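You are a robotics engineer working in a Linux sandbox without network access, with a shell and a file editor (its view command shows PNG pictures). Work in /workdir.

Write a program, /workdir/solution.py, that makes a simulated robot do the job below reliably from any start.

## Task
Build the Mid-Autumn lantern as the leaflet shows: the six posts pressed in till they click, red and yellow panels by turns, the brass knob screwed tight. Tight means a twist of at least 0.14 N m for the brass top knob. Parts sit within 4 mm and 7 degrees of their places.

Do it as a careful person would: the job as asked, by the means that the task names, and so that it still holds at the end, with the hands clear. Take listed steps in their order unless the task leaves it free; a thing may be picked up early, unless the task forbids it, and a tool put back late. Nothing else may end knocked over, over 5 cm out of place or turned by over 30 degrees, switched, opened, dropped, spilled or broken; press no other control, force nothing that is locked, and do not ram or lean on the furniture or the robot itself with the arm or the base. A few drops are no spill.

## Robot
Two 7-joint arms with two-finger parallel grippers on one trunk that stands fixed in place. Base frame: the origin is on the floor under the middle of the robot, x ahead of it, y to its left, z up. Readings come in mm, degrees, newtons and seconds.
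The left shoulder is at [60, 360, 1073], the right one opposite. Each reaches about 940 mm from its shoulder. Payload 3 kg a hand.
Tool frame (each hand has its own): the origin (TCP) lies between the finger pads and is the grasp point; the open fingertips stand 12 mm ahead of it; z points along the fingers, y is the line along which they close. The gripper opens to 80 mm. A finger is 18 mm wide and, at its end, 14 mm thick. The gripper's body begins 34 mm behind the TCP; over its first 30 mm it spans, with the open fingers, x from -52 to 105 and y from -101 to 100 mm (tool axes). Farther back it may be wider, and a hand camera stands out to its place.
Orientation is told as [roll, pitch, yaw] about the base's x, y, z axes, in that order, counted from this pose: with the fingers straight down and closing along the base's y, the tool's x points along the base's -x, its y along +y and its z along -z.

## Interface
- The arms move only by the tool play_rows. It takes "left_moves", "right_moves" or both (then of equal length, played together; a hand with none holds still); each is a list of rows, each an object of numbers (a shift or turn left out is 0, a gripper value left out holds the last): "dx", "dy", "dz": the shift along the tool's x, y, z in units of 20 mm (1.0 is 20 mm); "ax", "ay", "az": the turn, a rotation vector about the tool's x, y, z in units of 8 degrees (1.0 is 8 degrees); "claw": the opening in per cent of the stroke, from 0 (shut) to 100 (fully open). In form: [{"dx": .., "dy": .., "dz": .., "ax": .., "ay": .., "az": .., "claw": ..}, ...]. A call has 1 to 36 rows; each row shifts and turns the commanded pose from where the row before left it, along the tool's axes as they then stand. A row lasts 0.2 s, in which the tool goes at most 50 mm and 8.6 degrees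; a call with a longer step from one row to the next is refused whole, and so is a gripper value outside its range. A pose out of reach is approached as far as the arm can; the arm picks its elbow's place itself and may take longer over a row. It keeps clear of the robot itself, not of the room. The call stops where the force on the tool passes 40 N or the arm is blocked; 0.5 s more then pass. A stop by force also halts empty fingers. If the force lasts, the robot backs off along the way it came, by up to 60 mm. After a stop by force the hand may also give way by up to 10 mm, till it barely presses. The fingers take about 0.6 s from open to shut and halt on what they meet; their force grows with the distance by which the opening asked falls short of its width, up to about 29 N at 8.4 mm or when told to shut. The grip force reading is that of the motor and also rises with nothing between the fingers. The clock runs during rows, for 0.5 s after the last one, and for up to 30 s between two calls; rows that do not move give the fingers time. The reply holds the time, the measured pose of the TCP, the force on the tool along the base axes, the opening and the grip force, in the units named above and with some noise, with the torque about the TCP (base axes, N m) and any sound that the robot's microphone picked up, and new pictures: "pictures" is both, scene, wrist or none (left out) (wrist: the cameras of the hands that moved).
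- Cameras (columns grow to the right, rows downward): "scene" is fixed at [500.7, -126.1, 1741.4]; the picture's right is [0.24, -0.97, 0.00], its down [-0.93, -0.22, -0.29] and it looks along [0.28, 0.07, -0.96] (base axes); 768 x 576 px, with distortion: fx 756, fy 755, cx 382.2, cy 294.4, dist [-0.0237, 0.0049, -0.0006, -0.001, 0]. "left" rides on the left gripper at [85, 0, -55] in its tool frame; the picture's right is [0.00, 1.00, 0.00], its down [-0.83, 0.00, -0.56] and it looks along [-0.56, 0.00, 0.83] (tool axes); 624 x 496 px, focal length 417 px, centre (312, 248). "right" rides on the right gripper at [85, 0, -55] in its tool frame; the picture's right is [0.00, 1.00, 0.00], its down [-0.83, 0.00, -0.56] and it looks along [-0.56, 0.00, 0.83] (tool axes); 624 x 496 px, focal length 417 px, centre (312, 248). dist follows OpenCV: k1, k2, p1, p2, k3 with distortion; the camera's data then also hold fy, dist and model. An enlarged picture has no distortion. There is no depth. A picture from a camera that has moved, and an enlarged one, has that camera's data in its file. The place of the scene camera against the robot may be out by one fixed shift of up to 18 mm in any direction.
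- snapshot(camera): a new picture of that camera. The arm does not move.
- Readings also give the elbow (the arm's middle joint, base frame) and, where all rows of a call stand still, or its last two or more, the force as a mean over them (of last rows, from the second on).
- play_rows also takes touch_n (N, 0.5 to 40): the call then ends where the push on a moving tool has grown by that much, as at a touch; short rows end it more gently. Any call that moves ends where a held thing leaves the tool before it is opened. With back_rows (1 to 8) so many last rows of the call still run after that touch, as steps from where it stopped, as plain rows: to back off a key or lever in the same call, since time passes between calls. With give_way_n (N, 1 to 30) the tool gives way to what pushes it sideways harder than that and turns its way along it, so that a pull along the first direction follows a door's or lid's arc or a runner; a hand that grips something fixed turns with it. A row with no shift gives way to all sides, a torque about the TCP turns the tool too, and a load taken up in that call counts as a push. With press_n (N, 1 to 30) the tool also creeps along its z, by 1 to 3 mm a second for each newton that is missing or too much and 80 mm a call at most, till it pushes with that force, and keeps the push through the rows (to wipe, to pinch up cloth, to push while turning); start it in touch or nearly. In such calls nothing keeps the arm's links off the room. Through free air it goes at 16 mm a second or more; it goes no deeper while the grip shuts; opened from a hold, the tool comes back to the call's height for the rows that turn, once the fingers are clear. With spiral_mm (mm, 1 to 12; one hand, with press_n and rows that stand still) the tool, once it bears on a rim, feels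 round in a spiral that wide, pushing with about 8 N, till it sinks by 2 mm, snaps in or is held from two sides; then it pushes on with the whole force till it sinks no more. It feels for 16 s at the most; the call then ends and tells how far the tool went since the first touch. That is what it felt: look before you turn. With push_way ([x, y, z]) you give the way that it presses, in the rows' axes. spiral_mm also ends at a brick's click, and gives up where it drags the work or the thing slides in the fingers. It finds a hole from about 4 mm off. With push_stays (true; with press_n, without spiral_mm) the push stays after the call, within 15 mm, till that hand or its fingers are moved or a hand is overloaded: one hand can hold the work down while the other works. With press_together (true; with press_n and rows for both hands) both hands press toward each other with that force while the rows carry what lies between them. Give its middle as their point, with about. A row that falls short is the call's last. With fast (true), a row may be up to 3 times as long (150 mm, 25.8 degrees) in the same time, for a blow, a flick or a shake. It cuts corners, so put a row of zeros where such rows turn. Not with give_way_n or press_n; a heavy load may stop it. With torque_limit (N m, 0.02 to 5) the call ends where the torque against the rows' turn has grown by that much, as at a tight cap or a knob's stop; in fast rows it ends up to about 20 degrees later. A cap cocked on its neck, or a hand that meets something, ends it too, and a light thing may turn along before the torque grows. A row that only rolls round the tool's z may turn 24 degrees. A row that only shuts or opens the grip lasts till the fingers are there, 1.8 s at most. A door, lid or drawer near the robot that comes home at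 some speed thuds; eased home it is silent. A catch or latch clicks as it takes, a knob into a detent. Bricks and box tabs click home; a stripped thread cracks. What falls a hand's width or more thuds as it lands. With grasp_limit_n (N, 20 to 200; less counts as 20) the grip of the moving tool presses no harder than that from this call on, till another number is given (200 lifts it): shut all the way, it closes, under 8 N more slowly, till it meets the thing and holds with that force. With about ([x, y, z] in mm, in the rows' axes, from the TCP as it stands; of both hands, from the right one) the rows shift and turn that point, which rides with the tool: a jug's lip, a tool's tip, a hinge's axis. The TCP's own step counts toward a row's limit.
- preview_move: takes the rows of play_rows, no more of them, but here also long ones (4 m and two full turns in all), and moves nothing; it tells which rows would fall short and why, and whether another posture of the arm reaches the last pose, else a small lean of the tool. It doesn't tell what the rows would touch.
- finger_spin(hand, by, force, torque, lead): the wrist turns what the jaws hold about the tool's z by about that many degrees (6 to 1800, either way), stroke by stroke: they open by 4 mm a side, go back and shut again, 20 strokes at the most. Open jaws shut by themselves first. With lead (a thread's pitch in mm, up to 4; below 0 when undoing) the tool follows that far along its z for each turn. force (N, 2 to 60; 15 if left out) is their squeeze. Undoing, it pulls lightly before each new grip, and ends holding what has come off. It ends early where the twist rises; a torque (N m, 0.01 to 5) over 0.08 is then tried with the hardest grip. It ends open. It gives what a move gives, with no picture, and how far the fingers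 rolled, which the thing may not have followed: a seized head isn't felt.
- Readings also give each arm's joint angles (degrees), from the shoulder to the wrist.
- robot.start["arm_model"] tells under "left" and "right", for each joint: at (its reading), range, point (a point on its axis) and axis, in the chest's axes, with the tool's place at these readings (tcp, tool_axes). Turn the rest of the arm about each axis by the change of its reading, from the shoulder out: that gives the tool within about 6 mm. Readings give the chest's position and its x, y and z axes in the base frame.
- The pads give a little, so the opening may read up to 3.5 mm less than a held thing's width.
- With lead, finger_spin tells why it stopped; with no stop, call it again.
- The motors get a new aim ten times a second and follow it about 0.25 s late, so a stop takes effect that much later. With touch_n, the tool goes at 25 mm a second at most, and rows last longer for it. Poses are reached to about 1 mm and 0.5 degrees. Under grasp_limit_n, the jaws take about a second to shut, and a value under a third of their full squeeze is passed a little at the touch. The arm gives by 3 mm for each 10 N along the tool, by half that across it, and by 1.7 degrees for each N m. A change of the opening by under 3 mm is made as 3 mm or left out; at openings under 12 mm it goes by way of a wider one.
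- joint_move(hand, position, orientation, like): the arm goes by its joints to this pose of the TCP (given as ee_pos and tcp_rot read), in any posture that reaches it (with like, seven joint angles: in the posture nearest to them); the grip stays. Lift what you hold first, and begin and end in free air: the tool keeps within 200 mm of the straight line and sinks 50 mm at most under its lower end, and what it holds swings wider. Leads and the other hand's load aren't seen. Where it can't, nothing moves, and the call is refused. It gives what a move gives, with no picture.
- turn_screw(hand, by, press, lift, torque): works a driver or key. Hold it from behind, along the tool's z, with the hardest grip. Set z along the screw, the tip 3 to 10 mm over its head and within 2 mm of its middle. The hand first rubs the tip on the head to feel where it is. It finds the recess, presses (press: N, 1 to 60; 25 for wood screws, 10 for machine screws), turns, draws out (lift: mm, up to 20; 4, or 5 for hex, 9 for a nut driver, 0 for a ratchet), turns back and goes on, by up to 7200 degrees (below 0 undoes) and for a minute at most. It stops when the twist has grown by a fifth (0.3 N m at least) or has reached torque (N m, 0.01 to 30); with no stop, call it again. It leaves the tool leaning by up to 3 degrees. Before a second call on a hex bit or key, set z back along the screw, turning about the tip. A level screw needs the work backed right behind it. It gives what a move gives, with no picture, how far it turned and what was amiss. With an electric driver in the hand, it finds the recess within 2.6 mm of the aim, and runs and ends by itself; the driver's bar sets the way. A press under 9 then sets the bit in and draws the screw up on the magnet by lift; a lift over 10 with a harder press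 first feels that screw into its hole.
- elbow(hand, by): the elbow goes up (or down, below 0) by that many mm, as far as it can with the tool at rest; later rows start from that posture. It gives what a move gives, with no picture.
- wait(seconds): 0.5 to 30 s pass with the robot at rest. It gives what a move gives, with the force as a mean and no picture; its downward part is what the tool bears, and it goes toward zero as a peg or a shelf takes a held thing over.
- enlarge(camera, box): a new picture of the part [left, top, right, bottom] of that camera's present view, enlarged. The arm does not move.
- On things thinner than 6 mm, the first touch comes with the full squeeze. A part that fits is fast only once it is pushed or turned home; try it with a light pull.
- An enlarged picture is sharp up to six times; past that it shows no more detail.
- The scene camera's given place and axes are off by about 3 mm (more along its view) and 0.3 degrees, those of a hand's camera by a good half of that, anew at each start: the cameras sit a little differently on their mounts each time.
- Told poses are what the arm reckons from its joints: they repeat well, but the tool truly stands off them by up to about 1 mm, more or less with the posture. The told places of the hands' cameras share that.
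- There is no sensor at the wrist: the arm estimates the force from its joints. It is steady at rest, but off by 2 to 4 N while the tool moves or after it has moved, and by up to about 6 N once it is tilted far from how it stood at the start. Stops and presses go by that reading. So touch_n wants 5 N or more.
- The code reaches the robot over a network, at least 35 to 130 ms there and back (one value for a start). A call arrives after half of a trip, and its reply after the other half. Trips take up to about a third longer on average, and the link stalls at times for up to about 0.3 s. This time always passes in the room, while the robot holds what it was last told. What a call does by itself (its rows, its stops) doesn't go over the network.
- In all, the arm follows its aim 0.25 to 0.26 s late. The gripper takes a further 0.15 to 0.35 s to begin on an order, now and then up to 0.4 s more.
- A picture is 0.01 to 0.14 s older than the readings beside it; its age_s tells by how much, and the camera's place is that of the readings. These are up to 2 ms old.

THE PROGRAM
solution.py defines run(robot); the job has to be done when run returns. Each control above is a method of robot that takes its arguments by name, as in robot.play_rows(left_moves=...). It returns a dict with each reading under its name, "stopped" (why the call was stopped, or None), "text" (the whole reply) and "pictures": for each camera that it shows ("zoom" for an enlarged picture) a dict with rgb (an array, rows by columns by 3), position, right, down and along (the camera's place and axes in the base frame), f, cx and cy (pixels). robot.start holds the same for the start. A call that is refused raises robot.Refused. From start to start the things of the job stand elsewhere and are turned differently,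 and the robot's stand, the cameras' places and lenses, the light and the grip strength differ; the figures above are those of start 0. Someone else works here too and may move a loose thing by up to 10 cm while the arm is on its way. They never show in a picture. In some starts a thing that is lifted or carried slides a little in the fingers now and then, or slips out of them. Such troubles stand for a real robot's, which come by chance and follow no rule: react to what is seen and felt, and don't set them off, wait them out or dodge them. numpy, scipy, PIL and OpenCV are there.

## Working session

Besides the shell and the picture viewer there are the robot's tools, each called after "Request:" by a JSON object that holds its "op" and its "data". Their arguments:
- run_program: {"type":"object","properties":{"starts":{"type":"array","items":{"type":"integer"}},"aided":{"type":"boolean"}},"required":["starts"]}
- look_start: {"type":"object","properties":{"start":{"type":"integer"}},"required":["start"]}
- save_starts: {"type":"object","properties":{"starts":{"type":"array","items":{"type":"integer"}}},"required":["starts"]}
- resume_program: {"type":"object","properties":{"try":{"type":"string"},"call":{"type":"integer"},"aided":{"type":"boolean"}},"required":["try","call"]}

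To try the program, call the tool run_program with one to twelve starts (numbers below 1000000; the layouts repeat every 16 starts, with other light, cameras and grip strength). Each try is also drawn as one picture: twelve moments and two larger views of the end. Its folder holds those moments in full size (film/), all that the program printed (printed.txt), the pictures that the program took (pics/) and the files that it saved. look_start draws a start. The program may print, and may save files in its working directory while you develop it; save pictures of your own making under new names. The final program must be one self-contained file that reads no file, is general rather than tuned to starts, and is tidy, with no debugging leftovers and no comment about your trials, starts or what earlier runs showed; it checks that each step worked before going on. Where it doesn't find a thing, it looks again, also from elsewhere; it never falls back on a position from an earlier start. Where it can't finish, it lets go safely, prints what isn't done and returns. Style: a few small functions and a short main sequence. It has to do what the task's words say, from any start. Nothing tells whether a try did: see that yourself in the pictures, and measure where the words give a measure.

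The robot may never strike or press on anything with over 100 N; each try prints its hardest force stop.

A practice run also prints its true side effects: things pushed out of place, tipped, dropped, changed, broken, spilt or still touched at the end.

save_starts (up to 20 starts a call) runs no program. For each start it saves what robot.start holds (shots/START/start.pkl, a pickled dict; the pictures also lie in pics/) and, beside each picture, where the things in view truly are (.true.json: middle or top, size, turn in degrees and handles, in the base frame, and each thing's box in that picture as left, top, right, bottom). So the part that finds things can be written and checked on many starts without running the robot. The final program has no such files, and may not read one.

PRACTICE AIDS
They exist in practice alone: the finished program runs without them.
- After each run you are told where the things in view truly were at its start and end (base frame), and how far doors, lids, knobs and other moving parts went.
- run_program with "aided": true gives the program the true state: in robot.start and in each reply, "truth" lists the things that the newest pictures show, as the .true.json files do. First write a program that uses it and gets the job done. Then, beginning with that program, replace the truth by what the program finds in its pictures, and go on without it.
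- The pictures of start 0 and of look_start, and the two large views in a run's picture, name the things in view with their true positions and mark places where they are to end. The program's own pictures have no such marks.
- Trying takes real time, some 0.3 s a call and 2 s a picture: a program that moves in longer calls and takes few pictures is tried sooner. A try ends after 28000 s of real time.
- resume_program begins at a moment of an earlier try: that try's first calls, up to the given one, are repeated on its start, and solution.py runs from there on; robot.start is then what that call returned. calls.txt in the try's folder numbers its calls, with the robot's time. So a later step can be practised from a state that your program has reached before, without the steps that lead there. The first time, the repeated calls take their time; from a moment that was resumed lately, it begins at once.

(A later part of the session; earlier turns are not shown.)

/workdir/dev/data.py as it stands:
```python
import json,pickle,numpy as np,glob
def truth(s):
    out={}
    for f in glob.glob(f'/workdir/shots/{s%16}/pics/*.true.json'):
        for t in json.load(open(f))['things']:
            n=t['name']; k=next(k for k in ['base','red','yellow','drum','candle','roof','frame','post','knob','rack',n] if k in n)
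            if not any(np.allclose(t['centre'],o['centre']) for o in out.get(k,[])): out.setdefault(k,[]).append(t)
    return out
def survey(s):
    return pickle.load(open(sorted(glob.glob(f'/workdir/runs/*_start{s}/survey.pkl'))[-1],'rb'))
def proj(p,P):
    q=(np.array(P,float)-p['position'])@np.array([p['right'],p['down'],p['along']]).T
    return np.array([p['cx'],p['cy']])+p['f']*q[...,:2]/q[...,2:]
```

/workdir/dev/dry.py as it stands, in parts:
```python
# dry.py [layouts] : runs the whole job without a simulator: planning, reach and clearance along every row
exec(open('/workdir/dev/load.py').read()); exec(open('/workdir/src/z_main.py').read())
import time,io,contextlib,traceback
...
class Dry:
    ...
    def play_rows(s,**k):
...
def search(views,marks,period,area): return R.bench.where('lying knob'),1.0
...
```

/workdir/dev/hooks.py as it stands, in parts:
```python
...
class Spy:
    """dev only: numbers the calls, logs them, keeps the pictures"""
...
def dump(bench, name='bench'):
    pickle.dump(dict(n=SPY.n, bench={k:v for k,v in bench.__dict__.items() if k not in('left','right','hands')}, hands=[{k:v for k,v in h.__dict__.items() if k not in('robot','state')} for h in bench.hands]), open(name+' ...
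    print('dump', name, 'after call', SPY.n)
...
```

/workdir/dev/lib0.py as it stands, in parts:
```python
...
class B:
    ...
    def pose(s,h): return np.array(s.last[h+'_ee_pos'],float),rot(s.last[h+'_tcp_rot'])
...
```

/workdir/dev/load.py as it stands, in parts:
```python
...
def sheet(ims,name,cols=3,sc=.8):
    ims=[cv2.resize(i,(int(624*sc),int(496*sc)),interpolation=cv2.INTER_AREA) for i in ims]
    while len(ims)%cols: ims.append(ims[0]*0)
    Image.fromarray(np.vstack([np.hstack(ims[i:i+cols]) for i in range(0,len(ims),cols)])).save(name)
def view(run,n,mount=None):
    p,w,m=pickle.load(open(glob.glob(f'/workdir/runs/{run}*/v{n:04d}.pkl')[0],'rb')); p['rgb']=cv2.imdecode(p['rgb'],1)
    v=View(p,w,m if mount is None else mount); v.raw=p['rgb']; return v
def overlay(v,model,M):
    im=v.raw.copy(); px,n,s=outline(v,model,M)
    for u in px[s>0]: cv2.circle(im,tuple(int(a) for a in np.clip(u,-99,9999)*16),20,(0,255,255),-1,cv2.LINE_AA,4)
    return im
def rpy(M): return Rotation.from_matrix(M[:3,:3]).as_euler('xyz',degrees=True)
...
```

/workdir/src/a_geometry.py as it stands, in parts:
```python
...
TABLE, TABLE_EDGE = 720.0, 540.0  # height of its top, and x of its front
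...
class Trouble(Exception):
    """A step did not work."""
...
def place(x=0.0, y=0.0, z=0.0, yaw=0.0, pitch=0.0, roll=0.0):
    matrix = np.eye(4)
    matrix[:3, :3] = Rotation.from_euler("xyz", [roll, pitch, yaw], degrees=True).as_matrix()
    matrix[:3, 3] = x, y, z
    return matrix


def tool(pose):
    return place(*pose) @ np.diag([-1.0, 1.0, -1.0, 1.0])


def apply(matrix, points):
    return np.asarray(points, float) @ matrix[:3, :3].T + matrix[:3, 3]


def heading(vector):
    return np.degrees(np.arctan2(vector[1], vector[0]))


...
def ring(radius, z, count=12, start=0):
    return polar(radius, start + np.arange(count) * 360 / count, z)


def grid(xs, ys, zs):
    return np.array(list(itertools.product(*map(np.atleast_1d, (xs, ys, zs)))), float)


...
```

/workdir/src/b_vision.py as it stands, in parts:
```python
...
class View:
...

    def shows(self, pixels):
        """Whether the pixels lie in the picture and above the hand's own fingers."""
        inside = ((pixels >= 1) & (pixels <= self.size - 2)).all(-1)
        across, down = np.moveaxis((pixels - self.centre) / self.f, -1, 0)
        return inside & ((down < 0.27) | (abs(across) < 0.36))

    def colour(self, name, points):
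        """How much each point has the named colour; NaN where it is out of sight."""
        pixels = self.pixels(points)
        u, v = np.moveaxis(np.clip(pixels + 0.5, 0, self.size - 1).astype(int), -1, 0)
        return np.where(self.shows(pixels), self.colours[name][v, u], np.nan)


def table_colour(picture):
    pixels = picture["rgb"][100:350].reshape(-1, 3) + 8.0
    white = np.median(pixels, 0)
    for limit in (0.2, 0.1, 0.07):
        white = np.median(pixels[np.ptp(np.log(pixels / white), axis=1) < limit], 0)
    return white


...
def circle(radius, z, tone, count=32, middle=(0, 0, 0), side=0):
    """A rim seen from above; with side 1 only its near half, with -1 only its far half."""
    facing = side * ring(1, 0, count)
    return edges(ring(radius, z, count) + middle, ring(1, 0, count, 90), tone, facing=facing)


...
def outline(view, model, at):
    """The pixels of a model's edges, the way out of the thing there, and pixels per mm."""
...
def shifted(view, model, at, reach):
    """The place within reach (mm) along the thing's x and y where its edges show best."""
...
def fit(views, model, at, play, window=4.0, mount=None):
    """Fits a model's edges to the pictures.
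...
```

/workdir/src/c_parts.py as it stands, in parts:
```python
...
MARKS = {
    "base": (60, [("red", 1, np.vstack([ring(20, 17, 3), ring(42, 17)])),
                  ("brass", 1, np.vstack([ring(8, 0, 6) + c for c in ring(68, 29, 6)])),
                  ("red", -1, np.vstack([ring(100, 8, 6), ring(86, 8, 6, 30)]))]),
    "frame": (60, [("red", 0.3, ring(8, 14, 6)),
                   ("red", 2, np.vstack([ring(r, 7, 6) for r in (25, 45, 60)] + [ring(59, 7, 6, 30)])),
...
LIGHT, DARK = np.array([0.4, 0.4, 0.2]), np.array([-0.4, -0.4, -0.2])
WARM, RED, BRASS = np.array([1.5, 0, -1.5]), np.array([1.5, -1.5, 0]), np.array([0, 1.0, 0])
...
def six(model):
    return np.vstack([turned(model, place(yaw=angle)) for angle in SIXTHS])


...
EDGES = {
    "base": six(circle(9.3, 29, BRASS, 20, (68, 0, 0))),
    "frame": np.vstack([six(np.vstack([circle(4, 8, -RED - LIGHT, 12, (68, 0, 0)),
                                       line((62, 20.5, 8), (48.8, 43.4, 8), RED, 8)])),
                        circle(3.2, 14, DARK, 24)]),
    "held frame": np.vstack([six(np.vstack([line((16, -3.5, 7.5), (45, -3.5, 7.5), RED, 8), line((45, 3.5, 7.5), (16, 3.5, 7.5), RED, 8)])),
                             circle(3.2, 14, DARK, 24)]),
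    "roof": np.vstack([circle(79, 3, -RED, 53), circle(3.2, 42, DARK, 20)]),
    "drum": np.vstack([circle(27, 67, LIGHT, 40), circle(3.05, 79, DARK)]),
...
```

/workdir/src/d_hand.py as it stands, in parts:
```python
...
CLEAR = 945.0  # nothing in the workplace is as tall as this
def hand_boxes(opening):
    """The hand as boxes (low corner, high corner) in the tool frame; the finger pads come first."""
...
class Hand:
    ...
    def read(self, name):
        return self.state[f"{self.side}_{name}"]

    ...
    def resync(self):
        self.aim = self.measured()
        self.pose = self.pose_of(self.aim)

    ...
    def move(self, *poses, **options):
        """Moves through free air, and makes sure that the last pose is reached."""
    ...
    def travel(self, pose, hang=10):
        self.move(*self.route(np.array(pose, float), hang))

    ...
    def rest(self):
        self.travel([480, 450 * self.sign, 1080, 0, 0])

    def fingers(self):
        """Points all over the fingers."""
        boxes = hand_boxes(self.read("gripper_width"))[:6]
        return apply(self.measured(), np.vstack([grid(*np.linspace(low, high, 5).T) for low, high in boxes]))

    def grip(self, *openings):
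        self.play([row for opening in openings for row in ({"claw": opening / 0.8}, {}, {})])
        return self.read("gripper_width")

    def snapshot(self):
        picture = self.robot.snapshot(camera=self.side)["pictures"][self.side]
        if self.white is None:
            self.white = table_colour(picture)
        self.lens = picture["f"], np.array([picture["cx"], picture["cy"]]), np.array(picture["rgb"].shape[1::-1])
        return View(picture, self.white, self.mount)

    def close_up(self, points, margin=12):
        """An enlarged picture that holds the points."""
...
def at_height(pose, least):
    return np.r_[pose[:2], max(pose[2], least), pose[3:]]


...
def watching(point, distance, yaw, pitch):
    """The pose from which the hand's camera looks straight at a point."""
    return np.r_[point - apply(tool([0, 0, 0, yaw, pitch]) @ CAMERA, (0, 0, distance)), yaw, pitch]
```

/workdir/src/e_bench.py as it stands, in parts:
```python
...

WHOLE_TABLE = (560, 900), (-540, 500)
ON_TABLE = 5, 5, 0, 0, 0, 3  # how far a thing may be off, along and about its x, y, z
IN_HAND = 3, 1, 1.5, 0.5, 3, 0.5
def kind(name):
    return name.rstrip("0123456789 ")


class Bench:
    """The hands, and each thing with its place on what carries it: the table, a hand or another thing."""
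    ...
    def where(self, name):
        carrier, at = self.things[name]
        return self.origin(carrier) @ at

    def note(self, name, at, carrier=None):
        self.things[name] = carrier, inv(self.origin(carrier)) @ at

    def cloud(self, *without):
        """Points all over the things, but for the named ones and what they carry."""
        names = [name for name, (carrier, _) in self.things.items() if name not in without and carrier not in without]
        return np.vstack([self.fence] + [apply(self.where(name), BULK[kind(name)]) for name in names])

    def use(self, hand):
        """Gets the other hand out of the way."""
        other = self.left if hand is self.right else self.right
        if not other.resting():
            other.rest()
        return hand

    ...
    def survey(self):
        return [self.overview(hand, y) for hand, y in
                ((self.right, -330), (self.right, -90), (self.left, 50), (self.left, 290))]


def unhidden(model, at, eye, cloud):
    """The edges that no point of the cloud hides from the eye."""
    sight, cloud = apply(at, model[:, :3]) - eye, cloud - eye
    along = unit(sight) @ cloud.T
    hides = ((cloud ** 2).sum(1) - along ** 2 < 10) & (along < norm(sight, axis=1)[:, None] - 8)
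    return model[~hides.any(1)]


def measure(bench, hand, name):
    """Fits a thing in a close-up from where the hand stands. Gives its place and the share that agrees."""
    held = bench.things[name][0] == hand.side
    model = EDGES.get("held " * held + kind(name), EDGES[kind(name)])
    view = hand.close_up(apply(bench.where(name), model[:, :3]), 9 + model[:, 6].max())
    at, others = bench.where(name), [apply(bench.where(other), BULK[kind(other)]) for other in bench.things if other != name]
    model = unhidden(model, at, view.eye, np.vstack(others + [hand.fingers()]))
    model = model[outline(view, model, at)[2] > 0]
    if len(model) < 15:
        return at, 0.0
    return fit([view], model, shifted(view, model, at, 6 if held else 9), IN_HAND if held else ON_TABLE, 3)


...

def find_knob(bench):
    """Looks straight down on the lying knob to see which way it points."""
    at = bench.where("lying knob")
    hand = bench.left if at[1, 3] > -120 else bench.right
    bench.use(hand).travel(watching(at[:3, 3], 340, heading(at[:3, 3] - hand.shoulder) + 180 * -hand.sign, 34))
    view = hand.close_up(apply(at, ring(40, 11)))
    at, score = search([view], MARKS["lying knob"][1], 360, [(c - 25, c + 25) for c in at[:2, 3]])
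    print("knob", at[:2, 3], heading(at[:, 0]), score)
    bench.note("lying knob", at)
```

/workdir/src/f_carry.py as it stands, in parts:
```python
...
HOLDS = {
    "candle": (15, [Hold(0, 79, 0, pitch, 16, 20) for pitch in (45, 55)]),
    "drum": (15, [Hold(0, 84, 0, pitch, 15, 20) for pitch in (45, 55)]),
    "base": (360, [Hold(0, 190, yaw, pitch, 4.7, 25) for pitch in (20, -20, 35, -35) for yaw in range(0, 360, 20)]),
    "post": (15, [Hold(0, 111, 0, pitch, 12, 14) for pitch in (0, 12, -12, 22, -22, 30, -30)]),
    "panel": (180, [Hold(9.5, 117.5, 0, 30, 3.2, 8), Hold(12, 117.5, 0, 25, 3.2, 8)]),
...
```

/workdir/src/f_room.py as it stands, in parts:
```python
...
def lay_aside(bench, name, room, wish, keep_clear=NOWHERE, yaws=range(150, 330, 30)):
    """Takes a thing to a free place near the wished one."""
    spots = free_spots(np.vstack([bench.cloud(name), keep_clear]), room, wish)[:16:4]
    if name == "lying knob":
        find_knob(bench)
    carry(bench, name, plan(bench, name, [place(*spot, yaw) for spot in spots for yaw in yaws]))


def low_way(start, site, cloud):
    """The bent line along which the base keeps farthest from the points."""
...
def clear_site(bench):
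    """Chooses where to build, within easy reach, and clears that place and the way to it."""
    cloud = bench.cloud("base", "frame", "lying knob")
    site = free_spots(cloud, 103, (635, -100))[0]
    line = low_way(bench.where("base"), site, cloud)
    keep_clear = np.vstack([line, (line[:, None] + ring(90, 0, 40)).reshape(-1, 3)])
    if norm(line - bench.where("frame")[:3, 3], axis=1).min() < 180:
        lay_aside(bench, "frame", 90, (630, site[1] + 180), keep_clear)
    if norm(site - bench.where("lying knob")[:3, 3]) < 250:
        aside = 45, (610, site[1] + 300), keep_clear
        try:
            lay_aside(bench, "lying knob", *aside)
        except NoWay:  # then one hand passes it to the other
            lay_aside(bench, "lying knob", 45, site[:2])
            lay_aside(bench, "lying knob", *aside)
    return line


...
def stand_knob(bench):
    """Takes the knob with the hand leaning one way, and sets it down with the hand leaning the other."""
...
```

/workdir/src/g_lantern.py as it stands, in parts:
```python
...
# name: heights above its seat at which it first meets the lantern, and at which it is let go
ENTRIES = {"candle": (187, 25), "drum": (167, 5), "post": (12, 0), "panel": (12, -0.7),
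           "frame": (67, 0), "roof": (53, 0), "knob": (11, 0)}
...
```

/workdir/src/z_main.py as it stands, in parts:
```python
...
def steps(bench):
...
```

View /workdir/tmp/m.png

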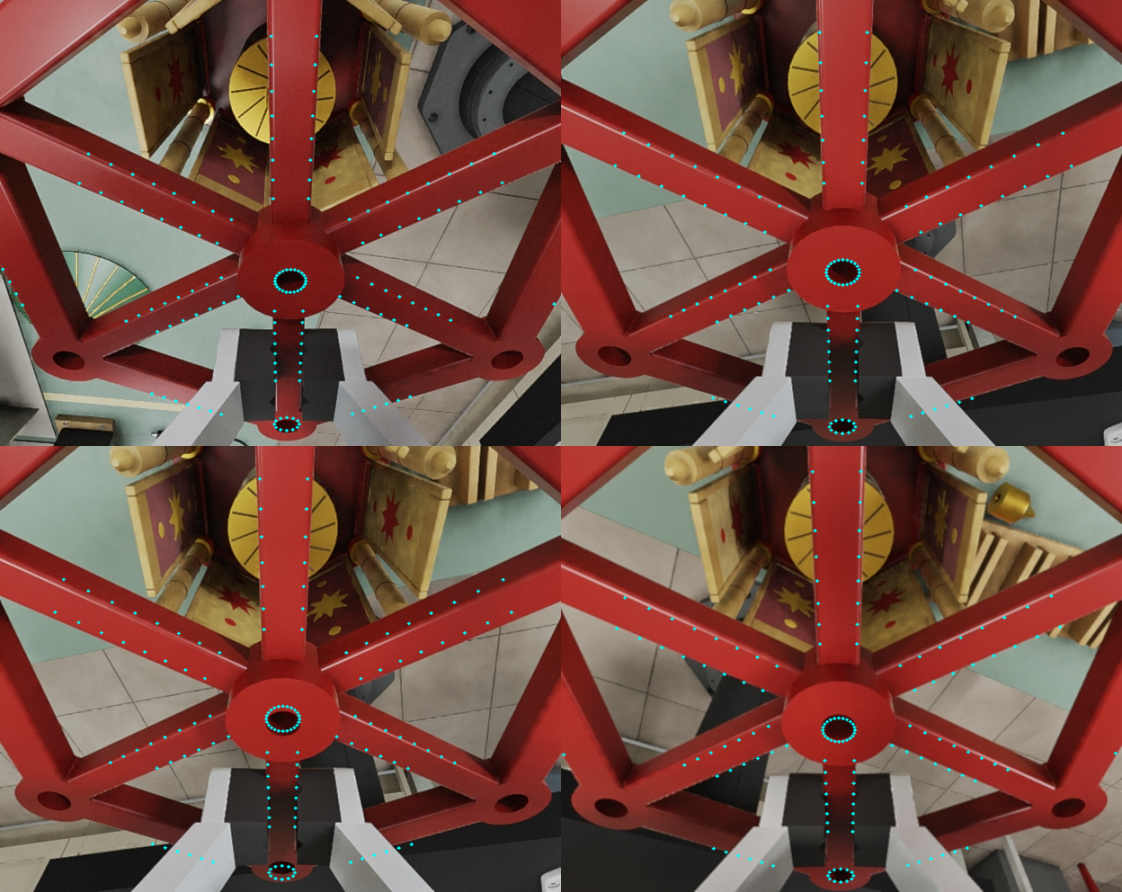

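```bash
cd /workdir && python - <<'EOF'
p='/workdir/src/b_vision.py'; s=open(p).read()
a=s.index('    def shows('); b=s.index('def table_colour')
s=s[:a]+'''    def shows(self, pixels):
        return ((pixels >= 1) & (pixels <= self.size - 2)).all(-1)

    def colour(self, name, points):
        """How much each point has the named colour; NaN where it is out of sight or behind the open fingers."""
        pixels = self.pixels(points)
        across, down = np.moveaxis((pixels - self.centre) / self.f, -1, 0)
        u, v = np.moveaxis(np.clip(pixels + 0.5, 0, self.size - 1).astype(int), -1, 0)
        return np.where(self.shows(pixels) & ((down < 0.27) | (abs(across) < 0.36)), self.colours[name][v, u], np.nan)


'''+s[b:]
open(p,'w').write(s)
open('/workdir/dev/load.py','a').write('''
import re
def handstate(run,n):
    last=None
    for l in open(glob.glob(f'/workdir/runs/{run}*/log.txt')[0]):
        m=re.match(r'(\\d+) (\\w) play_rows.* t[\\d.]+ (\\[.*?\\]) (\\[.*?\\]).* w([\\d.]+)',l)
        if m and int(m[1])<n: last=tool([*eval(m[3]),*eval(m[4])[::-1]]),float(m[5])
    return last
def fingers_at(H,w): return apply(H, np.vstack([grid(*np.linspace(low, high, 5).T) for low, high in hand_boxes(w)[:6]]))
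''')
EOF
python - <<'EOF'
exec(open('/workdir/dev/load.py').read())
holes=lambda n,t:six(circle(4, 8, t, n, (68, 0, 0)))
models={'table':EDGES['frame'],
 'holes':np.vstack([holes(16,-RED-LIGHT),circle(3.2,14,DARK,24)]),
 'holes+far':np.vstack([holes(16,-RED-LIGHT),circle(3.2,14,DARK,24),six(circle(9.5,8,RED,24,(68,0,0),side=-1)[[0,1,2,3,21,22,23]])]),
}
ims=[]
for run,n in (('025_start19',461),('025_start21',449),('025_start21',460),('025_start21',471),('025_start21',494),('020_start0',464)):
    v=view(run,n); H,w=handstate(run,n); at=H@inv(HOLDS['frame'][1][0].matrix)
    for k,m in models.items():
        m=unhidden(m,at,v.eye,fingers_at(H,w)); m=m[outline(v,m,at)[2]>0]
        out,ag=fit([v],m,shifted(v,m,at,6),IN_HAND,3); D=inv(at)@out
        print(run,n,k,len(m),D[:3,3],rpy(D),round(ag,2))
        if k=='table': ims.append(overlay(v,m,out))
sheet(ims[:4],'tmp/m.png',2,.9)
EOF
```

```text
025_start19 461 table 60 [-0.49  0.03  0.95] [0.11 0.05 0.02] 0.85
025_start19 461 holes 59 [-0.53  0.02  1.  ] [0.09 0.05 0.03] 1.0
025_start19 461 holes+far 75 [-0.47  0.02  0.95] [0.09 0.05 0.02] 1.0
025_start21 449 table 54 [-0.08  0.18  0.04] [ 0.02  0.22 -0.02] 0.96
025_start21 449 holes 58 [-0.08  0.19  0.04] [ 0.02  0.18 -0.01] 1.0
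025_start21 449 holes+far 73 [-0.04  0.19 -0.  ] [0.07 0.16 0.01] 1.0
025_start21 460 table 54 [-0.32  0.09  1.12] [ 0.22  2.24 -0.1 ] 0.96
025_start21 460 holes 58 [-0.3   0.09  1.11] [ 0.22  2.2  -0.1 ] 1.0
025_start21 460 holes+far 73 [-0.26  0.09  1.07] [ 0.26  2.17 -0.07] 1.0
025_start21 471 table 54 [-0.26  0.49  2.  ] [ 0.31  3.53 -0.11] 0.96
025_start21 471 holes 58 [-0.25  0.49  2.  ] [ 0.32  3.51 -0.12] 1.0
025_start21 471 holes+far 73 [-0.21  0.49  1.96] [ 0.36  3.48 -0.1 ] 1.0
025_start21 494 table 54 [-0.33  0.24  2.58] [ 0.1   4.84 -0.1 ] 0.96
025_start21 494 holes 58 [-0.31  0.25  2.56] [ 0.1   4.8  -0.11] 1.0
025_start21 494 holes+far 73 [-0.26  0.24  2.51] [ 0.14  4.76 -0.08] 1.0
020_start0 464 table 57 [-2.   -0.02  1.26] [ 0.07  0.29 -0.13] 0.95
020_start0 464 holes 58 [-1.97 -0.02  1.24] [ 0.06  0.23 -0.13] 1.0
020_start0 464 holes+far 73 [-1.99 -0.02  1.25] [ 0.01  0.27 -0.16] 1.0
```

View /workdir/tmp/m.png

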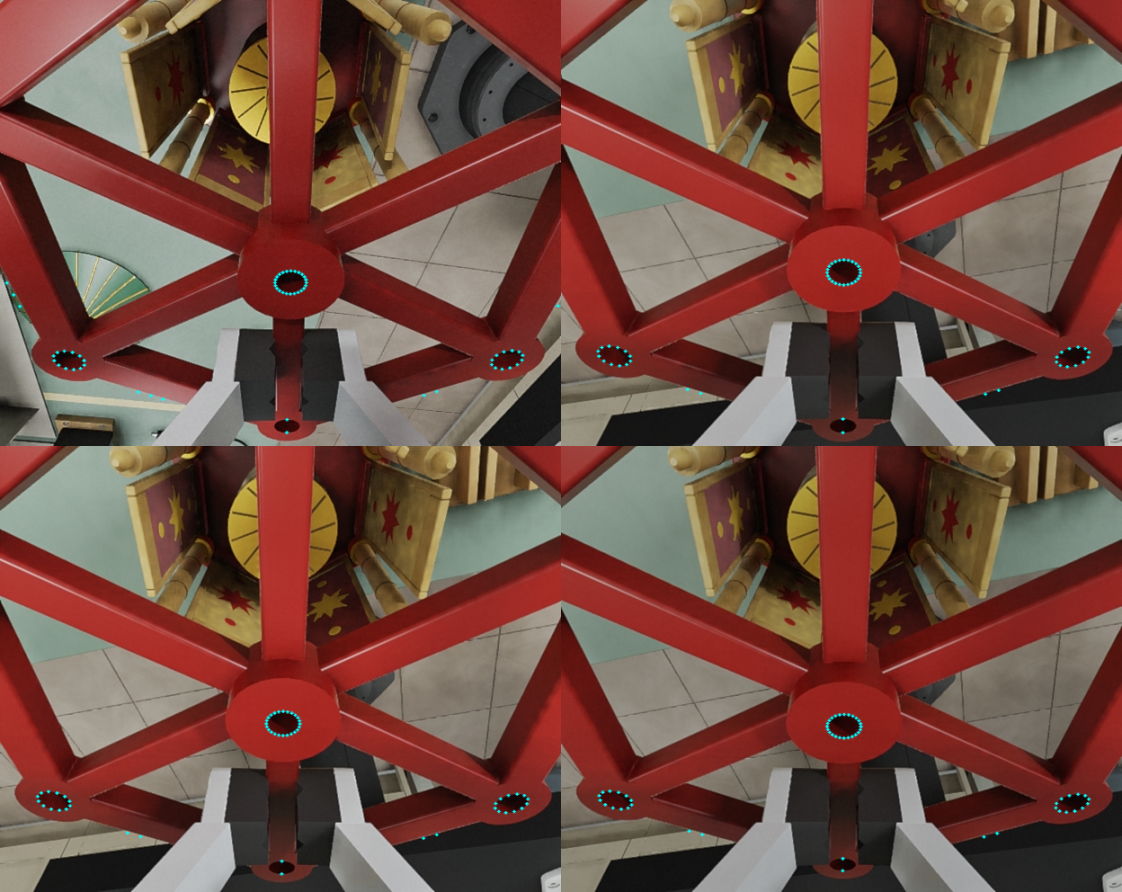

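```bash
cd /workdir && python - <<'EOF'
p='/workdir/src/c_parts.py'; s=open(p).read()
a=s.index('    "held frame"'); b=s.index('    "roof": np.vstack([circle(79')
s=s[:a]+s[b:]
s+='''MARKS["standing knob"] = (1, [("bare", -1, ring(5, 11, 6)), ("bare", -2, ring(9.5, 19, 16)), ("bare", 2, ring(13, 19, 16)),
                              ("bare", 1, ring(18, 11))])
'''
open(p,'w').write(s)

p='/workdir/src/e_bench.py'; s=open(p).read()
a=s.index('def find_knob')
s=s[:a]+'''def around(at, reach):
    return [(max(c - reach, low), min(c + reach, high)) for c, (low, high) in zip(at[:2, 3], WHOLE_TABLE)]


def knob_name(bench):
    return "knob" if "knob" in bench.things else "lying knob"


def find_knob(bench):
    """Looks straight down on the knob to see if it stands or which way it points."""
    at = bench.where(knob_name(bench))
    hand = bench.left if at[1, 3] > -120 else bench.right
    bench.use(hand).travel(watching(at[:3, 3], 340, heading(at[:3, 3] - hand.shoulder) + 180 * -hand.sign, 34))
    view = hand.close_up(apply(at, ring(40, 11)))
    found = {name: search([view], *MARKS[form][::-1], around(at, 25))
             for name, form in (("knob", "standing knob"), ("lying knob", "lying knob"))}
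    name = max(found, key=lambda name: found[name][1])
    at, score = found[name]
    print(name, at[:2, 3], heading(at[:, 0]), [f[1] for f in found.values()])
    if score < 0.9:
        raise Trouble("the knob is not where it was")
    del bench.things[knob_name(bench)]
    bench.note(name, at)
'''
s=s.replace("WHOLE_TABLE = (560, 900)","WHOLE_TABLE = (545, 900)")
s=s.replace('''    return fit([view], model, shifted(view, model, at, 6 if held else 9), IN_HAND if held else ON_TABLE, 3)''',
'''    play = np.array(IN_HAND if held else ON_TABLE) * (1, 1, 1, *[name != "drum"] * 3)  # its lean does not show
    return fit([view], model, shifted(view, model, at, 6 if held else 9), play, 3)''')
open(p,'w').write(s)

p='/workdir/src/f_room.py'; s=open(p).read()
s=s.replace('''    if name == "lying knob":
        find_knob(bench)
    carry''','''    if "knob" in name:
        find_knob(bench)
        name = knob_name(bench)
    carry''')
s=s.replace('bench.cloud("base", "frame", "lying knob")','bench.cloud("base", "frame", knob_name(bench))')
s=s.replace('''    if norm(site - bench.where("lying knob")[:3, 3]) < 250:''','''    if norm(site - bench.where(knob_name(bench))[:3, 3]) < 250:''')
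s=s.replace('lay_aside(bench, "lying knob", *aside)','lay_aside(bench, knob_name(bench), *aside)').replace('lay_aside(bench, "lying knob", 45, site[:2])','lay_aside(bench, knob_name(bench), 45, site[:2])')
s=s.replace('''        find_knob(bench)
        spot = bench.where("lying knob")[:3, 3]
''','''        find_knob(bench)
        if "knob" in bench.things:
            return
        spot = bench.where("lying knob")[:3, 3]
''')
open(p,'w').write(s)
p='/workdir/src/g_lantern.py'; s=open(p).read()
s=s.replace('"drum": (167, 5)','"drum": (167, 5)')
open(p,'w').write(s)
EOF
cat > dev/x10.py <<'EOF'
def recover(bench):
    for hand in bench.hands:
        hand.resync()
        for name in [n for n,(c,_) in bench.things.items() if c==hand.side]:
            if hand.read('gripper_width')>1.5: raise SystemExit('still holds '+name)
            print('LOST',name,'at',hand.pose)
            if kind(name) in('post','panel'):
                hand.grip(80); p=hand.pose.copy(); hand.move(at_height(hand.pose,CLEAR+60))
                for dy in(-100,100): hand.travel([620,p[1]+dy,1085,0,10]); hand.snapshot()
                raise SystemExit('lost '+name)
            bench.note(name,place(*hand.pose[:2],TABLE))
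        if hand.pose[2]<CLEAR:
            hand.grip(hand.read('gripper_width')+6); hand.move(at_height(hand.pose,CLEAR+10))
    views=bench.survey()
    for name in [n for n,(c,_) in bench.things.items() if c is None]:
        period,marks=MARKS['knob' if 'knob' in name else name]
        old=search(views,marks,period,around(bench.where(name),8)); new=search(views,marks,period,around(bench.where(name),150))
        d=norm(new[0][:2,3]-bench.where(name)[:2,3])
        print('   again',name,round(old[1],2),round(new[1],2),new[0][:2,3],round(d))
        if 'rack' in name or name=='base':
            if new[1]>old[1]+0.15 and new[1]>0.75: bench.note(name,new[0]); print('MOVED',name)
        else:
            if new[1]<0.75: raise SystemExit('not found '+name)
            bench.note(name,new[0])
def save(bench,i):
    pickle.dump(dict(n=SPY.n, bench={k:v for k,v in bench.__dict__.items() if k not in('left','right','hands')}, hands=[{k:v for k,v in h.__dict__.items() if k not in('robot','state')} for h in bench.hands]), open(f's{i}.pkl','wb'))
def run(robot):
    import contextlib,sys,traceback
    bench=Bench(Spy(robot)); t0=time.time(); out=sys.stdout
    def say(*a): print(*a); print(*a,file=out)
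    with open('full.txt','w',buffering=1) as f, contextlib.redirect_stdout(f):
      try:
        for i,(step,*args) in enumerate(steps(bench)):
            label=' '.join([step.__name__]+[a for a in args if isinstance(a,str)][:1])
            print('==',i,label,'call',SPY.n,'t',max(h.state['time'] for h in bench.hands),'real',round(time.time()-t0)); save(bench,i)
            for attempt in range(4):
                try:
                    if attempt: recover(bench)
                    if attempt and label=='install knob': stand_knob(bench)
                    step(bench,*args); break
                except Trouble as e: say('TROUBLE',label,str(e)[:100],'call',SPY.n)
            else: raise SystemExit('gave up')
        for h in bench.hands: h.rest()
        say('done')
      except SystemExit as e:
        say('STOP',e)
        for c in ('scene','left','right'): SPY.snapshot(camera=c)
      except Exception: say(traceback.format_exc()[-600:])
EOF
python dev/build.py dev/hooks.py src/z_main.py dev/x10.py; python - <<'EOF'
exec(open('/workdir/dev/load.py').read())
for run,n,c in (('025_start21',546,(609,304)),('025_start21',568,(612,218))):
    v=view(run,n); print([search([v],*MARKS[f][::-1],around(place(*c),25))[1] for f in('standing knob','lying knob')], v.eye)
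EOF
sed -i 's/^def search(views,marks,period,area): return.*/def find_knob(bench): pass/' dev/dry.py; python dev/dry.py 12
```

```text
1072 lines
[0.8969610598352221, 1.0] [ 608.99  298.46 1058.48]
12 base [635.   0.] lllrllrrrrrrrrrrrrrlll rows 2523 calls 365 22 s
Traceback (most recent call last):
  File "<stdin>", line 3, in <module>
  File "<string>", line 13, in view
IndexError: list index out of range
```

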